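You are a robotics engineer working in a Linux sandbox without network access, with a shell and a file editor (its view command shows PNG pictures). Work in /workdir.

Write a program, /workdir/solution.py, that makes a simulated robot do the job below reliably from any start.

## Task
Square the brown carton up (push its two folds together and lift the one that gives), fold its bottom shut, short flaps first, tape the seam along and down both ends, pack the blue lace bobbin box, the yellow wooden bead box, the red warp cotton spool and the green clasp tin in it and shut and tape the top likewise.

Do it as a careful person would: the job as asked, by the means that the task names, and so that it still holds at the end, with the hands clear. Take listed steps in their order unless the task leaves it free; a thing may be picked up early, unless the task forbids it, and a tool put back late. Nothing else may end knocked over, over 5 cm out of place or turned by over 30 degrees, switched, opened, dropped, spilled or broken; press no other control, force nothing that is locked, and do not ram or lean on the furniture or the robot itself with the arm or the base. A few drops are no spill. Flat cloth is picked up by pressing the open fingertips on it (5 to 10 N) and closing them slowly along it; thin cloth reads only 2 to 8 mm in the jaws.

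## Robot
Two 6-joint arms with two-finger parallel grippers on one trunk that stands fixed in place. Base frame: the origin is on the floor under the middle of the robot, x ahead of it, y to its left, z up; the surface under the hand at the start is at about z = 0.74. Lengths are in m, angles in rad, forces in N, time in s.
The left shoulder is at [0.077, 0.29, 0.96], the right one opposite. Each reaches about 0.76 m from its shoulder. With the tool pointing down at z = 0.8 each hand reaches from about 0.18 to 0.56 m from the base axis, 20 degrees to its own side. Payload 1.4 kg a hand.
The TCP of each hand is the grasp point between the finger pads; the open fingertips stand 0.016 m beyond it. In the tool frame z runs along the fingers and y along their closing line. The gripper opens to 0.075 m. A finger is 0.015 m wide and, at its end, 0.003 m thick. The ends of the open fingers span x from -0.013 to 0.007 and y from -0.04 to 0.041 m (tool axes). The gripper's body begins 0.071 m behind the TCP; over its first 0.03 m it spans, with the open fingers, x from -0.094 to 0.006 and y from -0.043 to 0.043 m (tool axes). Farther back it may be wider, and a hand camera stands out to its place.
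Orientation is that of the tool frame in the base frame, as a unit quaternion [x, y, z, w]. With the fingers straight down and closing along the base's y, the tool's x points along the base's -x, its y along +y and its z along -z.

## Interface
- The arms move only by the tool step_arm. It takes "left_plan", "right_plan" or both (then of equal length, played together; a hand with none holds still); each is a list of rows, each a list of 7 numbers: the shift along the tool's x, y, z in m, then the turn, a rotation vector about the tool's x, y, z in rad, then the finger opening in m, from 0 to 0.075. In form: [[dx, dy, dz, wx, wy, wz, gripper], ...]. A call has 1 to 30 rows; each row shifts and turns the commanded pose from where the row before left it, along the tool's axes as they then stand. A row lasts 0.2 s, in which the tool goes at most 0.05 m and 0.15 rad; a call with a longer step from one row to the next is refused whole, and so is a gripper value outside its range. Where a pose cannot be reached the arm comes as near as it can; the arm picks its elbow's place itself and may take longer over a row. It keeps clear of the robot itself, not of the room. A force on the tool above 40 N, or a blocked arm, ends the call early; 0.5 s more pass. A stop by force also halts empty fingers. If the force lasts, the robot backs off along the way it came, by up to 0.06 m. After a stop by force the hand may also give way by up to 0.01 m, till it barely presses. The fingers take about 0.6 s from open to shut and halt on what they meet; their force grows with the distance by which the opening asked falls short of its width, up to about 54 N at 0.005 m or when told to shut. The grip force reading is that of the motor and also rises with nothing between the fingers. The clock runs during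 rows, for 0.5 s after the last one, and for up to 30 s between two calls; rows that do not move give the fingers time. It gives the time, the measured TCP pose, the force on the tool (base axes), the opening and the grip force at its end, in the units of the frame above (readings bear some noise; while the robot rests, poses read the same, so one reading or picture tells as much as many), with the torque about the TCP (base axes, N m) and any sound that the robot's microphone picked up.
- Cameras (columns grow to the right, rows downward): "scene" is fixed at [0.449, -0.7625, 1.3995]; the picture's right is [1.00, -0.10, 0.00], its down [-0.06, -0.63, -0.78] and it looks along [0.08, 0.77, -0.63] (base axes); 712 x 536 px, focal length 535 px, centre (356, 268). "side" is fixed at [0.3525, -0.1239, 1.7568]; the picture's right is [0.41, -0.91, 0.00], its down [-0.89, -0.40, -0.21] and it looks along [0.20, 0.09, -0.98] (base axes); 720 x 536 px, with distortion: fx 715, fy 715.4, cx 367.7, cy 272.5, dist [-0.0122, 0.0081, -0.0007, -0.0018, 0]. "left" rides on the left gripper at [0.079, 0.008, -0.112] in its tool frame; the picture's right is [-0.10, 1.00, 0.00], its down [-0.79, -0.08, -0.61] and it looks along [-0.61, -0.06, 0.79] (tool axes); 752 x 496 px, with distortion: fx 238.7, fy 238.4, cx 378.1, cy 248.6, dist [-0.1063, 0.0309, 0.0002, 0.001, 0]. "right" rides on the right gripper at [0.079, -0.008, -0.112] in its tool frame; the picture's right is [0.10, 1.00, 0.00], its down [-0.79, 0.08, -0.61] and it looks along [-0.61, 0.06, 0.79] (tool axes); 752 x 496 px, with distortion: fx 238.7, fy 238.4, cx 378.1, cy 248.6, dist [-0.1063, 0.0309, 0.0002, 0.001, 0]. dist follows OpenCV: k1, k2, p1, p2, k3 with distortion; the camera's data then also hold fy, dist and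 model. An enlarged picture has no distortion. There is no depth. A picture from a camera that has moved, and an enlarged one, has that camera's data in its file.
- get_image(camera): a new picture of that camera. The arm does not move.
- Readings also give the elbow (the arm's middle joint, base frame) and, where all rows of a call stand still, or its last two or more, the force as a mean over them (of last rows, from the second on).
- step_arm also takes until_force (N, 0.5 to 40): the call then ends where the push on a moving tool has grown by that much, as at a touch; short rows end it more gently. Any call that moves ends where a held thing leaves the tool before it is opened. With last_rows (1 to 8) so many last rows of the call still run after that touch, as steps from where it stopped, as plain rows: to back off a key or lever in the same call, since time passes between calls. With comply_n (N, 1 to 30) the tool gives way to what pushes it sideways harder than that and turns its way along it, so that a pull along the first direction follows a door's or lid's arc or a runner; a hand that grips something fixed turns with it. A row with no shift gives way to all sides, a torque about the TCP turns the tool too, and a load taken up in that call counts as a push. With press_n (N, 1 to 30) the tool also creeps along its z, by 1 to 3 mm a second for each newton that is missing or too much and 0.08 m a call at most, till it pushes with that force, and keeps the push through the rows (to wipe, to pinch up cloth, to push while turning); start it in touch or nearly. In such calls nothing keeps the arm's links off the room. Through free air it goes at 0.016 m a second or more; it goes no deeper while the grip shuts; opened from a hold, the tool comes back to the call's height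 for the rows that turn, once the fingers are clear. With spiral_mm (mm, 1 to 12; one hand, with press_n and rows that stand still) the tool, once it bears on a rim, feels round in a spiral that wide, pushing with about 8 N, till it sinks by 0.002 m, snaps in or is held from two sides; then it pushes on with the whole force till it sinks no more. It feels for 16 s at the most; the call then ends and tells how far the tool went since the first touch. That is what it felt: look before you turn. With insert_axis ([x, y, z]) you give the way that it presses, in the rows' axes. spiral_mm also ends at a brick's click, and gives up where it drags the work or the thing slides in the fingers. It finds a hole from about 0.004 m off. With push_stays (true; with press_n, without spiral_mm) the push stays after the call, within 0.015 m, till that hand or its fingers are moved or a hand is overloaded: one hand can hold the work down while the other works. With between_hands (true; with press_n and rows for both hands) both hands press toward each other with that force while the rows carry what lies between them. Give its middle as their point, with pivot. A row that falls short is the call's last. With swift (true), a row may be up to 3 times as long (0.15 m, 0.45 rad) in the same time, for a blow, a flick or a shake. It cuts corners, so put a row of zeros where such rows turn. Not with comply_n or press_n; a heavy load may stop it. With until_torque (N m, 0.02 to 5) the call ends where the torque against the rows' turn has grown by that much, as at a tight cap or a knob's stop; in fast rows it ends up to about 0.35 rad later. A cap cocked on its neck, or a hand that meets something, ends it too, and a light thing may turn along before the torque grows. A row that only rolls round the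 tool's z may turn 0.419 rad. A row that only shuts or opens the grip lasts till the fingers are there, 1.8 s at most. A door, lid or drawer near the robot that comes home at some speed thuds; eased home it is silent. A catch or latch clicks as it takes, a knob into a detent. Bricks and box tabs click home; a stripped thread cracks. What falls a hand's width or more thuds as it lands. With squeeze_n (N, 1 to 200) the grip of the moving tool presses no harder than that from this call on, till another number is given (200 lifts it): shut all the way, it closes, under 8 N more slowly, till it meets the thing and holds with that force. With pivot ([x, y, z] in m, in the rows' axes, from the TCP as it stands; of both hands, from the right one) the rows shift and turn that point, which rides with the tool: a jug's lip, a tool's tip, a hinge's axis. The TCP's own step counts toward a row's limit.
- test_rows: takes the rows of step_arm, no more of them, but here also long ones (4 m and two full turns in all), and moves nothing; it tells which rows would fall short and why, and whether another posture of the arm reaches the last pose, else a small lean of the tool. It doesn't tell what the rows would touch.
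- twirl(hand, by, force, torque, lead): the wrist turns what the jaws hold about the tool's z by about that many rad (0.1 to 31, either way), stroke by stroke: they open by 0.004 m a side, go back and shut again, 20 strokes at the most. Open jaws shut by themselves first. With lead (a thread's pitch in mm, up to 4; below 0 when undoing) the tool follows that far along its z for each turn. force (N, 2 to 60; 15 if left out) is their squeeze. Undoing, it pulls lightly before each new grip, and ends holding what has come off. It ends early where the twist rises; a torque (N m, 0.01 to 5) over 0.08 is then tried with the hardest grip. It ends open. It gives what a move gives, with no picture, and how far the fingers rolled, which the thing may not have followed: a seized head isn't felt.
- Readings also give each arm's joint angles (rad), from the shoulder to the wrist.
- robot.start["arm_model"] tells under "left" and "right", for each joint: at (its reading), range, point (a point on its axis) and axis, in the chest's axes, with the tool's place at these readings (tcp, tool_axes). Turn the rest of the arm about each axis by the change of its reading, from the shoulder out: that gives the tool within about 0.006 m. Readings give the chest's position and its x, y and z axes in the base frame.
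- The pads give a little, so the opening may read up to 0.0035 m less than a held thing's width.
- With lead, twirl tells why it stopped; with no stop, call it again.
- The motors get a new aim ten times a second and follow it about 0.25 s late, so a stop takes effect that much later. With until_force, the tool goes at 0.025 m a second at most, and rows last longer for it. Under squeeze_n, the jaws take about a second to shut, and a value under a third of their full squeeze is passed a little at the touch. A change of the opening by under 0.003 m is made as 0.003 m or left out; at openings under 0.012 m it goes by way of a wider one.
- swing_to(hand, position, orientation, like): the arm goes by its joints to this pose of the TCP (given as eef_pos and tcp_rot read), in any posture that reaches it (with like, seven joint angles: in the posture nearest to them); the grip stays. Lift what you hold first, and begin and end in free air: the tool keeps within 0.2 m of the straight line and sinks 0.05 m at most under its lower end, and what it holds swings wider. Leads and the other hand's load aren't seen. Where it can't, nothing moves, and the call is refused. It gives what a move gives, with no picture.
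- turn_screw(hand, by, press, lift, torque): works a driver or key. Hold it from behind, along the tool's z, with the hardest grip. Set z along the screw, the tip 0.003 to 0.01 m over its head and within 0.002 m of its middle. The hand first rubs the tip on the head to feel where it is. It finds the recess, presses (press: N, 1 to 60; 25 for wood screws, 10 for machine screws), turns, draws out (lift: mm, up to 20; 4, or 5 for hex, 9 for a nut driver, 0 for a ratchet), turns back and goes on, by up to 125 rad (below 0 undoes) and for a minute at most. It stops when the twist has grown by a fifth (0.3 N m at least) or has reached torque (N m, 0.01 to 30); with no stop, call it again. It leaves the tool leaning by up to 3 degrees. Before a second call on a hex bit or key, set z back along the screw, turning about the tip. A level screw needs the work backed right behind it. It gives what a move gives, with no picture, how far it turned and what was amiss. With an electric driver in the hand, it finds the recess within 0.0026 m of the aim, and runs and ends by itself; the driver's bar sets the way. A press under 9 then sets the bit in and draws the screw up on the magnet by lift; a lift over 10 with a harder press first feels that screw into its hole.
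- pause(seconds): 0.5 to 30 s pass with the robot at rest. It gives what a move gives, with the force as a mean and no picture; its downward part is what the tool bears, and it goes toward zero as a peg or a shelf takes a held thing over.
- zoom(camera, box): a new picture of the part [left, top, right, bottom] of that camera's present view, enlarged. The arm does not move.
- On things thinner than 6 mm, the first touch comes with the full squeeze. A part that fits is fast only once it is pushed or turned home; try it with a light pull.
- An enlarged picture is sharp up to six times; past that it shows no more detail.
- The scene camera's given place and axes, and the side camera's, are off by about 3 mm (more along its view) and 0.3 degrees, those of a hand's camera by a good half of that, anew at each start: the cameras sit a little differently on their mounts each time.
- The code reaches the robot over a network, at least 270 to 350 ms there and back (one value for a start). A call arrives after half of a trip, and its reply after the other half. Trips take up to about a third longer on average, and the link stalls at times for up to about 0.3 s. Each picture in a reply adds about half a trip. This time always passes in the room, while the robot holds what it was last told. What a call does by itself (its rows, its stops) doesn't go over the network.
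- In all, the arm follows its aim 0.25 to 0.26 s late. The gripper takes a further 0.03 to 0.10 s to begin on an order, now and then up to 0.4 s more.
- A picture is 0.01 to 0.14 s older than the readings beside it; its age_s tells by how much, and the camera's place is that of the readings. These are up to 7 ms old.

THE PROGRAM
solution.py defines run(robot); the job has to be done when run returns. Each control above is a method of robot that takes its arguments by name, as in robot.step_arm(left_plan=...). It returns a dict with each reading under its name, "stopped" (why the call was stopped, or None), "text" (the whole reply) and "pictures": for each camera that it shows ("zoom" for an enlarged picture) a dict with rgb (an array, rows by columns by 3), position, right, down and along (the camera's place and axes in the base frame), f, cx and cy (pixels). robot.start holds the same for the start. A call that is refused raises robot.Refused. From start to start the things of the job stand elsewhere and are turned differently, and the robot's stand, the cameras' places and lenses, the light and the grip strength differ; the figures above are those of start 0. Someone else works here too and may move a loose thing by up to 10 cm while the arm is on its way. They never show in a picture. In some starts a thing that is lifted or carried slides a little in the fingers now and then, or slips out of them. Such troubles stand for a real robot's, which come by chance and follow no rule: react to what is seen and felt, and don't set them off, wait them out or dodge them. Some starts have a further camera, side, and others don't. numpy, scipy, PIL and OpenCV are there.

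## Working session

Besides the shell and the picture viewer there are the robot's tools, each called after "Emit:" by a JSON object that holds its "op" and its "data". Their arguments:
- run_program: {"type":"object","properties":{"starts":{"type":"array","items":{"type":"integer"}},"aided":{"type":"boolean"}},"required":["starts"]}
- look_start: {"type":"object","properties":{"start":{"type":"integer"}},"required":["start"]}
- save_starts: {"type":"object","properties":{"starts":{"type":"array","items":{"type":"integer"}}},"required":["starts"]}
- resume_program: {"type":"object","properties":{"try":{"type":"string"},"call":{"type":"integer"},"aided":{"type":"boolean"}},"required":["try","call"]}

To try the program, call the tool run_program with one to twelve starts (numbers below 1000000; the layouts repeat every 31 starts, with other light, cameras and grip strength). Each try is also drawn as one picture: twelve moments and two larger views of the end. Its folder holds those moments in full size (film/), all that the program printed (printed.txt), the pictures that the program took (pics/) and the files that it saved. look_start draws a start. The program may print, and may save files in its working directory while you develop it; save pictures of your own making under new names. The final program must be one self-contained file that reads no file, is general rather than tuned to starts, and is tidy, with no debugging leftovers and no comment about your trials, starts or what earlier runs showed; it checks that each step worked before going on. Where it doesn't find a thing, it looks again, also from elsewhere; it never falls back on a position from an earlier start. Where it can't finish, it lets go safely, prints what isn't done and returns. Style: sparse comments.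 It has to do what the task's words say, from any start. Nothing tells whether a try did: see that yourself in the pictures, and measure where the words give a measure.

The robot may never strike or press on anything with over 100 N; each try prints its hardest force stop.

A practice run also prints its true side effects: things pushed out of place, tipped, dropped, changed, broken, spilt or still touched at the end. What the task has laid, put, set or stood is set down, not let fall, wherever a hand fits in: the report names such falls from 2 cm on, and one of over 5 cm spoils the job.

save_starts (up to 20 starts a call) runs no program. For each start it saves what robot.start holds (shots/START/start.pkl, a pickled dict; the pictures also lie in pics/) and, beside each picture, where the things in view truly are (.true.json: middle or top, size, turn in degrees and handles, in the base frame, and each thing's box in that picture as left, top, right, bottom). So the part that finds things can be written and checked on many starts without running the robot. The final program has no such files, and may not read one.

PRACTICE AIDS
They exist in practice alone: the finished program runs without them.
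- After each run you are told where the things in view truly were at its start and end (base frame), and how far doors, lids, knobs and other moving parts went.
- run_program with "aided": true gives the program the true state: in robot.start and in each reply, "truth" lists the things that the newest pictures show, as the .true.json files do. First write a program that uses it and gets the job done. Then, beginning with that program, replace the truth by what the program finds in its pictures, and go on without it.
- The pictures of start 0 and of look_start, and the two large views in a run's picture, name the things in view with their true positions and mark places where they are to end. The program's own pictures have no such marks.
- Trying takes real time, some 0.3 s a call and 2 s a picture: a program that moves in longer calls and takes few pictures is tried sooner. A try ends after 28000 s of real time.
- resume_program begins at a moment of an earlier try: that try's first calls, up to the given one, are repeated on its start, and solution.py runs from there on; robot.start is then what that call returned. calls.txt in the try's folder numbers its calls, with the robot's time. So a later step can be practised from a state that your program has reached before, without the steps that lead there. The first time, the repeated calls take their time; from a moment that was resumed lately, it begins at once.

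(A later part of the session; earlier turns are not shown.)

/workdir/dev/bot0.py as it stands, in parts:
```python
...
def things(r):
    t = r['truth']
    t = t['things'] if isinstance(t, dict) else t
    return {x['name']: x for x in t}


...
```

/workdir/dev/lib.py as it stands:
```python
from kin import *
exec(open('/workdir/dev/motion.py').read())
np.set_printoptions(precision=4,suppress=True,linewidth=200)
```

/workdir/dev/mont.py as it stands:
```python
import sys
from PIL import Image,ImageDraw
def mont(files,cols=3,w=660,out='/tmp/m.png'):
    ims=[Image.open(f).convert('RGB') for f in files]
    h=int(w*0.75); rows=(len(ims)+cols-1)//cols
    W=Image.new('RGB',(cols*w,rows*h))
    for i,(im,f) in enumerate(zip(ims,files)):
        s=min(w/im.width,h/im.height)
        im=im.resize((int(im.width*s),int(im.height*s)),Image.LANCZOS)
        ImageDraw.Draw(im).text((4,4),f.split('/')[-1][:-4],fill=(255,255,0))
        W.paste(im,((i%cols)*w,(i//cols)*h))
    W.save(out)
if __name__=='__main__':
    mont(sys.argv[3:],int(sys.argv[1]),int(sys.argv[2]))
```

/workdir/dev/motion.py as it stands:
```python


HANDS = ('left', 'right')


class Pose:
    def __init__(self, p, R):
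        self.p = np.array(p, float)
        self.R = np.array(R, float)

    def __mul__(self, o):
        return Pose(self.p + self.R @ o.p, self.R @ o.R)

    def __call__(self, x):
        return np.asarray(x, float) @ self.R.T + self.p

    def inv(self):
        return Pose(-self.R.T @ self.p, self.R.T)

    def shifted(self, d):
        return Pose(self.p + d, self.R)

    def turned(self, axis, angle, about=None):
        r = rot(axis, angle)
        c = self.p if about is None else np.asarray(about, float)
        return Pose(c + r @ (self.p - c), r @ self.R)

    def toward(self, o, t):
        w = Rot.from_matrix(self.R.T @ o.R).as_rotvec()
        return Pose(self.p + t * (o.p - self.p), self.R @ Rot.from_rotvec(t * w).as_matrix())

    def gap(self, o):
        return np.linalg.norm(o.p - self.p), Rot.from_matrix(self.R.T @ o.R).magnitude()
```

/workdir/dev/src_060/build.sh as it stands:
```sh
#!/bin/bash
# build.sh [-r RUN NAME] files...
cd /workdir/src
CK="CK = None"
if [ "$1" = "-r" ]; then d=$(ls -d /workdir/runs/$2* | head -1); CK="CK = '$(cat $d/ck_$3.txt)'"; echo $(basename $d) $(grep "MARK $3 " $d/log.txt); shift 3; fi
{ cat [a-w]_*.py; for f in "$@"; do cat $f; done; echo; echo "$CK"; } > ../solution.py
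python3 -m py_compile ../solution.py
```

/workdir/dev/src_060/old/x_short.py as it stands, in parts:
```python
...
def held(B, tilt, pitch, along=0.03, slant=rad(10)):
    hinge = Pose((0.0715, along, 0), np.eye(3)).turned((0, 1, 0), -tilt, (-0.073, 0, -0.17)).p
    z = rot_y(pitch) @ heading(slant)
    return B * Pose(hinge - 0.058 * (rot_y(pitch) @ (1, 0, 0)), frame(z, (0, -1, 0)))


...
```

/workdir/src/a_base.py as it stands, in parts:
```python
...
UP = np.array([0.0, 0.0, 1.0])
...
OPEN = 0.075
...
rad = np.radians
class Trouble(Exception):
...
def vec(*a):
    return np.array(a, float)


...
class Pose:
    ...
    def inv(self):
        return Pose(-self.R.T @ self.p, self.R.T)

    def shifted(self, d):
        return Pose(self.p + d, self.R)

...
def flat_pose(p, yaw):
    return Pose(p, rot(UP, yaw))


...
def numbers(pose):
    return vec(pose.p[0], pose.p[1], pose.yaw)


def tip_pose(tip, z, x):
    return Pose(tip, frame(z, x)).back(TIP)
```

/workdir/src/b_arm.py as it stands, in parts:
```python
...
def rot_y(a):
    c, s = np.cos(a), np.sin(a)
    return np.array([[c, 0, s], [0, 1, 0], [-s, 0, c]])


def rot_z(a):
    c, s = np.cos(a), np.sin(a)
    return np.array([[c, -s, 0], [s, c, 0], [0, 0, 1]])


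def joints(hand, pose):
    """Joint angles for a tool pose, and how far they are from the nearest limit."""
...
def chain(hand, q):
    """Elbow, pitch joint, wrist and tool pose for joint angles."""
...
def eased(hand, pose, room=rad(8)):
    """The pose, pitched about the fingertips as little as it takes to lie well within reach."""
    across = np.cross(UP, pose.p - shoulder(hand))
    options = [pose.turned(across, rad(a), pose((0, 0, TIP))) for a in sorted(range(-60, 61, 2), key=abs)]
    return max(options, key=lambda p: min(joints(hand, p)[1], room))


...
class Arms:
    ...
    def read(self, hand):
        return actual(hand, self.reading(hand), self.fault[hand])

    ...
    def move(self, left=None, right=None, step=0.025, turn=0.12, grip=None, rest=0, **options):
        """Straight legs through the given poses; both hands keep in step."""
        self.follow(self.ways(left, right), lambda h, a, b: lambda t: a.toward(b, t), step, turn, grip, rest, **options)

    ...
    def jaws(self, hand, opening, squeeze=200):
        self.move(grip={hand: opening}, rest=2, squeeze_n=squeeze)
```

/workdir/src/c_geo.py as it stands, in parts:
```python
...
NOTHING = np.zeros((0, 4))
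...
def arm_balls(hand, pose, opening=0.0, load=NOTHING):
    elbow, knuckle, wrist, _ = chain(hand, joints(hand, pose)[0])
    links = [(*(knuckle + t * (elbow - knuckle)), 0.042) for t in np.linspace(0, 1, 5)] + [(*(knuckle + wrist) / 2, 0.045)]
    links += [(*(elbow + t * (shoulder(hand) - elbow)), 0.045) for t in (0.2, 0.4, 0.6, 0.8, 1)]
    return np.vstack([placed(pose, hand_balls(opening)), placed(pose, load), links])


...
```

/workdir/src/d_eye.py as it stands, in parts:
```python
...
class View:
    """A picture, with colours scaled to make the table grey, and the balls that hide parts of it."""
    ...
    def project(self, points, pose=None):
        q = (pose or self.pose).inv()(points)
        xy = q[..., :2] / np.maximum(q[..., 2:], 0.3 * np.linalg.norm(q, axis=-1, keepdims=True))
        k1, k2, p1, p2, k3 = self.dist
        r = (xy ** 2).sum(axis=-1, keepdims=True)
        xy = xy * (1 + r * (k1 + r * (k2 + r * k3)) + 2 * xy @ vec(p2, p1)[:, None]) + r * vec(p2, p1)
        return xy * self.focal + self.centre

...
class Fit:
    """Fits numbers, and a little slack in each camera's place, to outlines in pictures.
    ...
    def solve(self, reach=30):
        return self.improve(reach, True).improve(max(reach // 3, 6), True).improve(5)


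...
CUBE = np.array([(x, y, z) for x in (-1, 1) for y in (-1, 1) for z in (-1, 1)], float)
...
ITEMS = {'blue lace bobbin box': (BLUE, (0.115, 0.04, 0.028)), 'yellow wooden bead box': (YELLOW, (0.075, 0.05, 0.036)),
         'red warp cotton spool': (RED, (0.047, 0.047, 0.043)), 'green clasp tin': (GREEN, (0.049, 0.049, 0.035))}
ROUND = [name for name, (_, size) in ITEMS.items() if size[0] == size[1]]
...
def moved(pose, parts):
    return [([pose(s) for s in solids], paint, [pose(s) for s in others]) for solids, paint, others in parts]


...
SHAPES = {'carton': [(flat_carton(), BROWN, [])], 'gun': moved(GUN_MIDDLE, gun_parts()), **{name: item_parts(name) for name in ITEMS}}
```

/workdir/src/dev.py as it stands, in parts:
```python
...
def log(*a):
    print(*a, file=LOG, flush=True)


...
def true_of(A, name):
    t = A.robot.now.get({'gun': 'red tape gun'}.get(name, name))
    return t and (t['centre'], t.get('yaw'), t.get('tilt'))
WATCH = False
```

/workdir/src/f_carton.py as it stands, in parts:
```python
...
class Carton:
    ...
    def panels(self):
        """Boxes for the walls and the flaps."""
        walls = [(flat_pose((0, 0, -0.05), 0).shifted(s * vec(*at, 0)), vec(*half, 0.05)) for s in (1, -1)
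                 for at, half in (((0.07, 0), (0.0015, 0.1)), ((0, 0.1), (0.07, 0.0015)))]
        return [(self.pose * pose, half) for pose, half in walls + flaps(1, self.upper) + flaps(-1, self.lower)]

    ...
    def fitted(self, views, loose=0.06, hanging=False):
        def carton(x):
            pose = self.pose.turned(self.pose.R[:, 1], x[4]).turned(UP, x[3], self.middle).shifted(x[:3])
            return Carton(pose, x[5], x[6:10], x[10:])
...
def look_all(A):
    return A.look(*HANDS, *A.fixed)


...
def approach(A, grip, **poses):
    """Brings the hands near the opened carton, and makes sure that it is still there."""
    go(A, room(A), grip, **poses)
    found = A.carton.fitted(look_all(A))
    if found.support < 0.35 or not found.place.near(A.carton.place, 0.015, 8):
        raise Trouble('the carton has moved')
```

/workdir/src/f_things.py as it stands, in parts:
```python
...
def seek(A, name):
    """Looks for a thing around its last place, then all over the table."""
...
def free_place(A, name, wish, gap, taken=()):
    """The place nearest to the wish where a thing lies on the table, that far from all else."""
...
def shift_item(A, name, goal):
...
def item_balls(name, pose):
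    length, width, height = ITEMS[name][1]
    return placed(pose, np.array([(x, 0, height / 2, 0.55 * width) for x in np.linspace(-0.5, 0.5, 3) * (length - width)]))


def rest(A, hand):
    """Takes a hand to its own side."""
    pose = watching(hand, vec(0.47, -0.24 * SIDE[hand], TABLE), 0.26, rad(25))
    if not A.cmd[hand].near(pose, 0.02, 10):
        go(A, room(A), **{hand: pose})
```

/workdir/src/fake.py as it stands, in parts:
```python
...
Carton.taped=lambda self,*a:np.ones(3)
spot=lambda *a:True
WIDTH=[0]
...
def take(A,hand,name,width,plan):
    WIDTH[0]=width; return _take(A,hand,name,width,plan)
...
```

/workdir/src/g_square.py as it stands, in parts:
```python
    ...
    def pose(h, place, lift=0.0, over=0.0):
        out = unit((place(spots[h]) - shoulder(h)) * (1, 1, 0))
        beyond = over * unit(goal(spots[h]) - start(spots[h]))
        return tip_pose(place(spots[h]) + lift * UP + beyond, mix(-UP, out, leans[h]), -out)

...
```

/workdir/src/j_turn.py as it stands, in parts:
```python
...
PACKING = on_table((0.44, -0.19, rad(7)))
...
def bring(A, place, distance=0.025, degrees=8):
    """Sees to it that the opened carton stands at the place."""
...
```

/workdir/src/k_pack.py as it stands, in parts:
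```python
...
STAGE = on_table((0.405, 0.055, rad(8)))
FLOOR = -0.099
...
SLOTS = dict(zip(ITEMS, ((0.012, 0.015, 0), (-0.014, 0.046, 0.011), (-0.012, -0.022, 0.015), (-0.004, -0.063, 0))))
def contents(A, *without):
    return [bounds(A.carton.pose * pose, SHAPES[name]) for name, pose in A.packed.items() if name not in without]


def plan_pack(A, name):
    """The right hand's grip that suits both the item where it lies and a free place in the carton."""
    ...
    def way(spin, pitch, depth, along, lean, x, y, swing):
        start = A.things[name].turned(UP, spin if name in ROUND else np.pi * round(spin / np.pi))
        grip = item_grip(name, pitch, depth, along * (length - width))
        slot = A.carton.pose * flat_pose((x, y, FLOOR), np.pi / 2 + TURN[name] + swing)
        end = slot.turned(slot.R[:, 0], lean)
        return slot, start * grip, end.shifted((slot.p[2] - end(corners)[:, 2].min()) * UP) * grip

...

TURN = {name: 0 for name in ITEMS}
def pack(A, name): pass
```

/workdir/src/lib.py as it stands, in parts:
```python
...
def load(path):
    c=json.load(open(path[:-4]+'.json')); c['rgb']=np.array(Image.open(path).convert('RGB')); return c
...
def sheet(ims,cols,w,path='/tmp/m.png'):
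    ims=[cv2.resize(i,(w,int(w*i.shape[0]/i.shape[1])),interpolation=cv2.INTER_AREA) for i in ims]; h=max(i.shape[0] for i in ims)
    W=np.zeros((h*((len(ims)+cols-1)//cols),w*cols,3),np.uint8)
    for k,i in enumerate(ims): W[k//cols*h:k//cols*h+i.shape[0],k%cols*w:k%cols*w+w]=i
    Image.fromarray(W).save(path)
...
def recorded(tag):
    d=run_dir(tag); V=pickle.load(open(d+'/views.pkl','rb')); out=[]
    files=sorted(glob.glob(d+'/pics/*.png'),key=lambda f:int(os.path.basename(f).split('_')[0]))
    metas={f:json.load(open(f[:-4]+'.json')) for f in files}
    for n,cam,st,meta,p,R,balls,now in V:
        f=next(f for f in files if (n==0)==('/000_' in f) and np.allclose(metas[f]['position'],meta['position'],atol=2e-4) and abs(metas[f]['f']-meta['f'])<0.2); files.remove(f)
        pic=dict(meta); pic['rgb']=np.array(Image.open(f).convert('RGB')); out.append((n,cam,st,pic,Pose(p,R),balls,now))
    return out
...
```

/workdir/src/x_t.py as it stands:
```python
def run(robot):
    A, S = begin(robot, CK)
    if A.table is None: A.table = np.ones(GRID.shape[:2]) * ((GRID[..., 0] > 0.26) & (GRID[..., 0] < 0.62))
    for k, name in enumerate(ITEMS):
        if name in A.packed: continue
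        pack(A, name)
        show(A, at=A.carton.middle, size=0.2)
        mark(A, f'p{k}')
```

```bash
cd /workdir/src; python3 - <<'EOF'
s=open('k_pack.py').read()
s=s[:s.index("\nTURN = {")]
s=s.replace("np.pi / 2 + TURN[name] + swing","np.copysign(np.pi / 2, y) + swing")
s+='''

def find_packed(A, name, views):
    """Measures the item's place on the carton's floor; tells whether it is seen there."""
    guess = A.carton.pose * A.packed[name]
    hiding = [pose(CUBE * half) for pose, half in A.carton.panels()[:8] + contents(A, name)]
    back = guess.inv()
    parts = [(solids, paint, [back(solid) for solid in hiding]) for solids, paint, _ in SHAPES[name]]
    fit = Fit(views, lambda x: [(s, paint, hiding) for s, paint, _ in moved(flat_pose((x[0], x[1], guess.p[2]), x[2]), SHAPES[name])],
              numbers(guess), (0.01, 0.01, 1e-3 if name in ROUND else 0.1)).solve(24)
    found = flat_pose((*fit.x[:2], guess.p[2]), fit.x[2])
    log('   packed', name, numbers(A.packed[name]), numbers(A.carton.pose.inv() * found), round(fit.support, 2),
        [(v.name, int(h.sum()), int(c.sum())) for v, h, c in zip(views, fit.hits, fit.counts)], numbers(found), true_of(A, name))
    if fit.support > 0.35:
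        A.packed[name] = A.carton.pose.inv() * found
    return fit.support > 0.35


def shove(A, name):
    """Pushes an item against the far wall, to leave room for the fingers beside it."""
    x, y, _ = A.packed[name].p
    half = ITEMS[name][1][1] / 2

    def at(x, height):
        return A.carton.pose * tip_pose((x, y, FLOOR + height), (x / 0.16, 0.3, -1), (0, -1, 0))

    near, far = x - half - 0.014, 0.0685 - 2 * half - 0.001
    A.move(right=at(near, 0.06), grip={'right': 0})
    A.move(right=at(near, 0.008), step=0.015)
    A.move(right=[at(far, 0.008), at(far - 0.008, 0.008), at(0, 0.06)], step=0.01)
    A.packed[name] = flat_pose((0.068 - half, y, FLOOR), np.pi / 2)


def pack(A, name):
    width = ITEMS[name][1][1]
    bring(A, PACKING, 0.035, 12)
    if name not in A.things:
        seek(A, name)
    for _ in range(3):
        if A.things[name].near(Pose(STAGE.p, A.things[name].R), 0.1, 1) and plan_pack(A, name)[0] < 1:
            break
        shift_item(A, name, free_place(A, name, STAGE, 0.02))
    rest(A, 'left')
    slot = put = None

    def plan():
        nonlocal slot, put
        price, slot, pick, put, opening = plan_pack(A, name)
        if price > 2.5:
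            raise Trouble(f'the {name} lies awkwardly')
        slot, put = [A.carton.pose.inv() * pose for pose in (slot, put)]
        return pick, opening

    pick = take(A, 'right', name, width, plan)
    A.load['right'] = item_balls(name, pick.inv() * A.things[name])
    over = lambda: eased('right', A.carton.pose * put.shifted(0.195 * UP), rad(3))
    A.move(right=eased('right', pick.shifted(0.09 * UP), rad(3)))
    A.carton = approach(A, None, right=over())
    box, slide = A.carton.pose, vec(0, SLOTS[name][2], 0)
    A.move(right=[over(), box * put.shifted(0.05 * UP)], step=0.02)
    A.move(right=box * put.shifted(0.014 * UP), step=0.012)
    error = np.clip(A.read('right').p - A.cmd['right'].p, -0.004, 0.004)
    log('   lowering', error)
    A.move(right=[(box * put.shifted(d)).shifted(-0.7 * error) for d in (0, slide)], step=0.007, rest=1)
    del A.held['right'], A.things[name]
    A.load['right'] = NOTHING
    A.packed[name] = slot.shifted(slide)
    A.jaws('right', width + 0.006)
    A.move(right=box * put.shifted(slide).back(0.04), step=0.015)
    if len(A.packed) == 1:
        shove(A, name)
    A.move(right=[eased('right', box * put.shifted(0.1 * UP), rad(3)), over()])
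    A.jaws('right', OPEN)
    views = look_all(A)
    A.carton = A.carton.fitted(views)
    if not find_packed(A, name, views):
        log('!!NOT SEEN')
'''
s=s.replace('''    back = guess.inv()
    parts = [(solids, paint, [back(solid) for solid in hiding]) for solids, paint, _ in SHAPES[name]]
''','')
open('k_pack.py','w').write(s)
s=open('f_carton.py').read()
s=s.replace('''        raise Trouble('the carton has moved')
''','''        raise Trouble('the carton has moved')
    return found
''')
open('f_carton.py','w').write(s)
s=open('dev.py').read()
s=s.replace("    return t and (t['centre'], t.get('yaw'), t.get('tilt'))","    return t and (t['centre'], t.get('yaw'), t.get('tilt'))")
open('dev.py','w').write(s)
s=open('fake.py').read()
s=s.replace("spot=lambda *a:True","spot=find_packed=lambda *a:True")
open('fake.py','w').write(s)
EOF
./build.sh -r 066_start24 spread dev.py x_t.py && python3 fake.py 24
```

```text
066_start24 == MARK spread call 252
   plan left blue lace bobbin box [-0.  0.  1. -0.] [0.0565 0.0149] 0.03
   plan right blue lace bobbin box [35.  7.  9. -2.] [0.0596 0.0082] 0.9
   plan left blue lace bobbin box [-0.  0.  1. -0.] [0.0565 0.0149] 0.03
   pack blue lace bobbin box [ 3.  6. -2. -2.] [ 0.0112 -0.1389  0.0114  0.0153] 0.19
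   pack blue lace bobbin box [ 3.  6. -2. -2.] [ 0.0112 -0.1389  0.0114  0.0153] 0.19
   plan left yellow wooden bead box [26. -1. -2.  2.] [0.0679 0.0182] 0.16
   plan right yellow wooden bead box [57.  6.  4.  1.] [0.0733 0.008 ] 1.23
   plan left yellow wooden bead box [26. -1. -2.  2.] [0.0679 0.0182] 0.16
   pack yellow wooden bead box [80. 30.  5.  2.] [ 0.0126  0.1703 -0.0157  0.0461] 0.24
   pack yellow wooden bead box [80. 30.  5.  2.] [ 0.0126  0.1703 -0.0157  0.0461] 0.24
   plan left red warp cotton spool [ 0.  0.  0. -2.] [0.0642 0.018 ] 0.0
   plan right red warp cotton spool [  1.   0.   0. 148.] [0.0613 0.0182] 0.0
   plan left red warp cotton spool [ 0.  0.  0. -2.] [0.0642 0.018 ] 0.0
   pack red warp cotton spool [41.  8. -2.  0.] [ 0.0172  0.1038 -0.0105 -0.0233] 0.02
   pack red warp cotton spool [41.  8. -2.  0.] [ 0.0172  0.1038 -0.0105 -0.0233] 0.02
   plan left green clasp tin [  0.   0.   0. -11.] [0.0681 0.018 ] 0.0
   plan right green clasp tin [ 47.   0.   0. -13.] [0.0629 0.0174] 0.48
   plan left green clasp tin [  0.   0.   0. -11.] [0.0681 0.018 ] 0.0
   pack green clasp tin [-4. 31.  1. -1.] [ 0.0135 -0.1199 -0.004  -0.0651] 0.13
   pack green clasp tin [-4. 31.  1. -1.] [ 0.0135 -0.1199 -0.004  -0.0651] 0.13
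#367 t209 r [445 -244 968] e[0 -0 0|0 0 -0] F[0 -1 -0] o75.0 ['']
```

Emit:
{"op": "resume_program", "data": {"try": "066_start24", "call": 252, "aided": true}}

```text
start 24: the program ran to its end; ended at 787 s after 175 calls; force stops 0; side effects: none; picture: runs/068_start24/film.png
truly, at the start (base frame, m): brown carton middle [0.395, -0.1, 0.741], turned -90.0 degrees; blue lace bobbin box middle [0.352, 0.221, 0.754], turned -176.0 degrees; brown carton inside top [0.35, -0.1, 0.813], turned -90.0 degrees; yellow wooden bead box middle [0.601, 0.135, 0.758], turned -154.0 degrees; red warp cotton spool middle [0.259, 0.109, 0.761], turned -59.0 degrees; green clasp tin middle [0.489, 0.201, 0.757], turned -168.0 degrees; brown carton left bottom flap middle [0.313, -0.07, 0.747], turned to 0.0 degrees (shut 90.0, open 0.0); brown carton front bottom flap middle [0.31, -0.1, 0.741], turned to 0.0 degrees (shut 90.0, open 0.0); brown carton left wall middle [0.395, -0.07, 0.747], turned to 2.0 degrees (shut 90.0, open 0.0); brown carton back bottom flap middle [0.309, -0.24, 0.75], turned to 0.0 degrees (shut 90.0, open 0.0); brown carton back wall middle [0.395, -0.24, 0.75], turned to 178.0 degrees (shut 90.0, open 0.0); brown carton left top flap middle [0.477, -0.07, 0.747], turned to 0.0 degrees (shut 90.0, open 0.0); brown carton front top flap middle [0.48, -0.1, 0.741], turned to 0.0 degrees (shut 90.0, open 0.0); brown carton back top flap middle [0.48, -0.24, 0.75], turned to 0.0 degrees (shut 90.0, open 0.0); red tape gun middle [0.414, -0.486, 0.769], turned 10.0 degrees; door lever middle [0.089, 0.522, 1.021], turned to -0.0 degrees (shut 0.0, open 40.0)
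truly, at the end (base frame, m): brown carton middle [0.511, -0.172, 0.791], turned -83.0 degrees; blue lace bobbin box middle [0.477, -0.158, 0.76], turned -82.0 degrees; brown carton inside top [0.44, -0.181, 0.747], turned -83.0 degrees; yellow wooden bead box middle [0.416, -0.14, 0.764], turned -88.0 degrees; red warp cotton spool middle [0.426, -0.202, 0.766], turned 11.0 degrees; green clasp tin middle [0.45, -0.246, 0.764], turned -120.0 degrees; brown carton right top flap middle [0.456, -0.309, 0.864], turned to -43.7 degrees (shut 90.0, open 0.0); brown carton back top flap middle [0.371, -0.195, 0.877], turned to 1.3 degrees (shut 90.0, open 0.0); brown carton front top flap middle [0.512, -0.172, 0.877], turned to -1.3 degrees (shut 90.0, open 0.0); brown carton right wall middle [0.452, -0.285, 0.791], turned to 87.3 degrees (shut 90.0, open 0.0); brown carton back wall middle [0.37, -0.195, 0.791], turned to 92.7 degrees (shut 90.0, open 0.0); brown carton left top flap middle [0.425, -0.062, 0.867], turned to -35.9 degrees (shut 90.0, open 0.0); brown carton right bottom flap middle [0.447, -0.25, 0.745], turned to 89.8 degrees (shut 90.0, open 0.0); brown carton back bottom flap middle [0.405, -0.191, 0.741], turned to 90.0 degrees (shut 90.0, open 0.0); brown carton front bottom flap middle [0.476, -0.177, 0.742], turned to 90.1 degrees (shut 90.0, open 0.0); brown carton left wall middle [0.429, -0.083, 0.791], turned to 87.3 degrees (shut 90.0, open 0.0)
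truly, parts that move: brown carton left bottom flap turns from 90 (shut) to 0 (open) degrees: 0 at the start, 0 to 91.2 on the way, 89.8 at the end; brown carton front bottom flap turns from 90 (shut) to 0 (open) degrees: 0 at the start, 0 to 90.2 on the way, 90.1 at the end; brown carton left wall turns from 90 (shut) to 0 (open) degrees: 2 at the start, 2 to 87.3 on the way, 87.3 at the end; brown carton back bottom flap turns from 90 (shut) to 0 (open) degrees: 0 at the start, 0 to 90 on the way, 90 at the end; brown carton back wall turns from 90 (shut) to 0 (open) degrees: 178 at the start, 92.7 to 178 on the way, 92.7 at the end; brown carton left top flap turns from 90 (shut) to 0 (open) degrees: 0 at the start, -36.8 to 0 on the way, -35.9 at the end; brown carton front top flap turns from 90 (shut) to 0 (open) degrees: 0 at the start, -4.9 to 0 on the way, -1.3 at the end; brown carton back top flap turns from 90 (shut) to 0 (open) degrees: 0 at the start, 0 to 1.3 on the way, 1.3 at the end
```

```bash
cd /workdir; d=$(ls -d runs/* | tail -1); echo $d; cut -c1-220 $d/log.txt | grep -v "^#\|PIC\|plan\|spot" | sed 's/ 87\.  87\.  95\.  95\.//'; grep "^#.*\['[a-z]" $d/log.txt | cut -c1-150; python3 dev/mont.py 4 380 $(ls $d/pics/*zoom.png)
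```

```text
runs/068_start24
   carton [ 0.4426 -0.1856  0.1248] [  7.   0.   3.  -3.   1. -37. -43. ] 0.72
   TRUE  [ 0.4415 -0.189   0.791 ] 6 bb=90 bt=1 bw=93 fb=90 ft=-1 lb=91 lt=-36 lw=87 rb=92 rt=-44 rw=87
   pack blue lace bobbin box [-22.   7.  -2.  -2.] [ 0.0114 -0.0727  0.0108  0.0154] 0.2
   pack blue lace bobbin box [-22.   7.  -2.  -2.] [ 0.0114 -0.0727  0.0108  0.0154] 0.2
   carton [ 0.4422 -0.1852  0.1206] [  7.   0.   3.  -2.   2. -36. -44. ] 0.79
   lowering [-0.0003  0.0009  0.0024]
   carton [ 0.4465 -0.1874  0.1427] [  8.   0.   3.  -3.   2. -35. -45. ] 0.76
   packed blue lace bobbin box [0.048  0.0154 1.5708] [0.0405 0.021  1.5988] 0.9 [('left', 0, 0), ('right', 56, 58), ('scene', 16, 17), ('side', 28, 29)] [ 0.4836 -0.1609  1.7415] ([0.482, -0.164, 0.76], -80.0, 0)
== MARK p0 call 298
   carton [ 0.4467 -0.1884  0.1445] [  8.   0.   2.  -3.   1. -36. -44. ] 0.71
   TRUE  [ 0.446  -0.1915  0.791 ] 8 bb=90 bt=1 bw=93 fb=90 ft=-1 lb=90 lt=-36 lw=87 rb=90 rt=-44 rw=87
   pack yellow wooden bead box [-24.  14.   9.  -6.] [ 0.011  -0.3264 -0.0219  0.0408] 0.58
   pack yellow wooden bead box [-24.  14.   9.  -6.] [ 0.011  -0.3264 -0.0219  0.0408] 0.58
   carton [ 0.4466 -0.1884  0.1411] [  8.   0.   3.  -3.   2. -36. -44. ] 0.76
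   lowering [ 0.0007 -0.0005  0.0014]
   carton [ 0.4439 -0.1857  0.1271] [  7.   0.   3.  -2.   2. -36. -44. ] 0.76
   packed yellow wooden bead box [-0.0219  0.0518  1.4599] [-0.0185  0.0467  1.473 ] 0.7 [('left', 0, 0), ('right', 42, 49), ('scene', 21, 30), ('side', 10, 17)] [ 0.4196 -0.1417  1.6001] ([0.418, -0.145, 0.764], -88.0, 
== MARK p1 call 341
   carton [ 0.444  -0.1858  0.1297] [  7.   0.   3.  -3.   1. -36. -44. ] 0.71
   TRUE  [ 0.4435 -0.189   0.791 ] 7 bb=90 bt=1 bw=93 fb=90 ft=-1 lb=90 lt=-36 lw=87 rb=90 rt=-44 rw=87
   pack red warp cotton spool [-49.   9.  -5.   0.] [ 0.0154  0.1288 -0.0172 -0.028 ] 0.17
   pack red warp cotton spool [-49.   9.  -5.   0.] [ 0.0154  0.1288 -0.0172 -0.028 ] 0.17
   carton [ 0.444  -0.1837  0.128 ] [  7.   0.   3.  -3.   2. -35. -45. ] 0.76
   lowering [-0.0005  0.0019  0.0019]
   carton [ 0.444  -0.1842  0.127 ] [  7.   0.   3.  -3.   3. -35. -45. ] 0.73
   packed red warp cotton spool [-0.0172 -0.013  -1.5688] [-0.0153 -0.0161 -1.5688] 0.68 [('left', 0, 1), ('right', 22, 25), ('scene', 5, 11), ('side', 13, 14)] [ 0.4309 -0.202  -1.4418] ([0.429, -0.207, 0.766], 11.0, 5)
== MARK p2 call 384
   carton [ 0.4438 -0.186   0.1295] [  7.   0.   2.  -3.   1. -36. -44. ] 0.71
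   TRUE  [ 0.4435 -0.189   0.791 ] 7 bb=90 bt=1 bw=93 fb=90 ft=-1 lb=90 lt=-36 lw=87 rb=90 rt=-44 rw=87
   pack green clasp tin [ 5. 33. -4.  6.] [ 0.0137  0.0531 -0.0047 -0.0689] 0.47
   pack green clasp tin [ 5. 33. -4.  6.] [ 0.0137  0.0531 -0.0047 -0.0689] 0.47
   carton [ 0.4439 -0.1837  0.1273] [  7.   0.   3.  -3.   2. -35. -44. ] 0.73
   lowering [ 0.0002 -0.0002  0.0013]
   carton [ 0.441  -0.1786  0.1207] [  7.   0.   3.  -2.   3. -35. -44. ] 0.74
   packed green clasp tin [-0.0047 -0.0689 -1.4728] [ 0.0025 -0.0643 -1.4728] 0.58 [('left', 0, 2), ('right', 38, 51), ('scene', 12, 24), ('side', 20, 34)] [ 0.4513 -0.2422 -1.3521] ([0.45, -0.246, 0.764], -120.0, 0)
== MARK p3 call 427
#289 t546 r [426 -175 774] e[5 1 5|0 -2 -0] F[-4 -0 5] o0.0 ['the right forearm leant on something, up to 6 N']
#290 t549 r [440 -175 820] e[-1 -0 -1|-1 0 0] F[0 -0 -1] o0.0 ['the right forearm leant on something, up to 6 N']
#417 t776 r [462 -242 779] e[14 4 6|1 -4 0] F[-2 -2 4] o48.6 ['the right forearm leant on something, up to 9 N']
#418 t778 r [462 -243 779] e[14 3 6|1 -3 -0] F[-2 -0 4] o54.6 ['the right forearm leant on something, up to 9 N']
#419 t779 r [445 -224 806] e[-1 -0 -1|-0 0 1] F[-0 -1 -2] o54.6 ['the right forearm leant on something, up to 9 N']
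```

View /tmp/m.png

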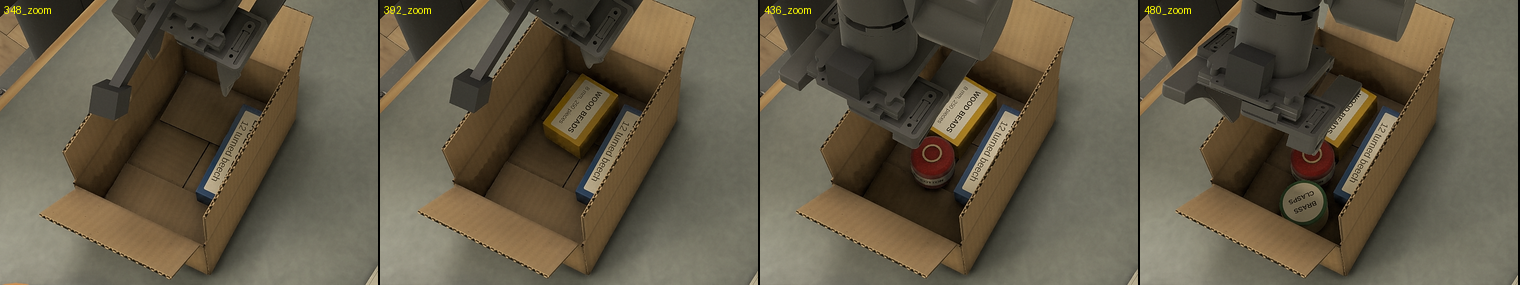

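```bash
cd /workdir; python3 - <<'EOF'
exec(open('src/lib.py').read())
R=recorded('068')
ims=[]
sel=[r for r in R if r[1] in('scene','side')]
for n,cam,st,pic,P,balls,now in sel[-4:-2]+sel[-6:-4]:
    v=View(pic,P,NOTHING); pose=read(st,'right'); q=joints('right',pose)[0]
    e,k,w,T=chain('right',q); pitch=q[1]+q[2]+q[3]-np.pi/2
    up=rot_z(q[0])@rot_y(pitch)@UP
    B=arm_balls('right',pose,st['right_opening'])
    S=4
    im=np.clip(cv2.resize(pic['rgb'],None,fx=S,fy=S,interpolation=cv2.INTER_CUBIC)*1.6,0,255).astype(np.uint8)
    def draw(b,c):
        u=(v.project(np.array([b[:3]]))[0]+0.5)*S; r=b[3]*v.focal[0]/((b[:3]-P.p)@P.R[:,2])*S
        cv2.circle(im,tuple(u.astype(int)),int(r),c,1)
    for b in B:
        if b[3]>0.019: draw(b,(0,255,0))
    draw(np.r_[w+0.06*up,0.035],(255,0,0))
    u=((v.project(np.array([w]))[0]+0.5)*S).astype(int)
    x0,y0=max(u[0]-450,0),max(u[1]-400,0)
    ims.append(im[y0:y0+800,x0:x0+900])
sheet(ims,4,400)
EOF
```

```text
(no output)
```

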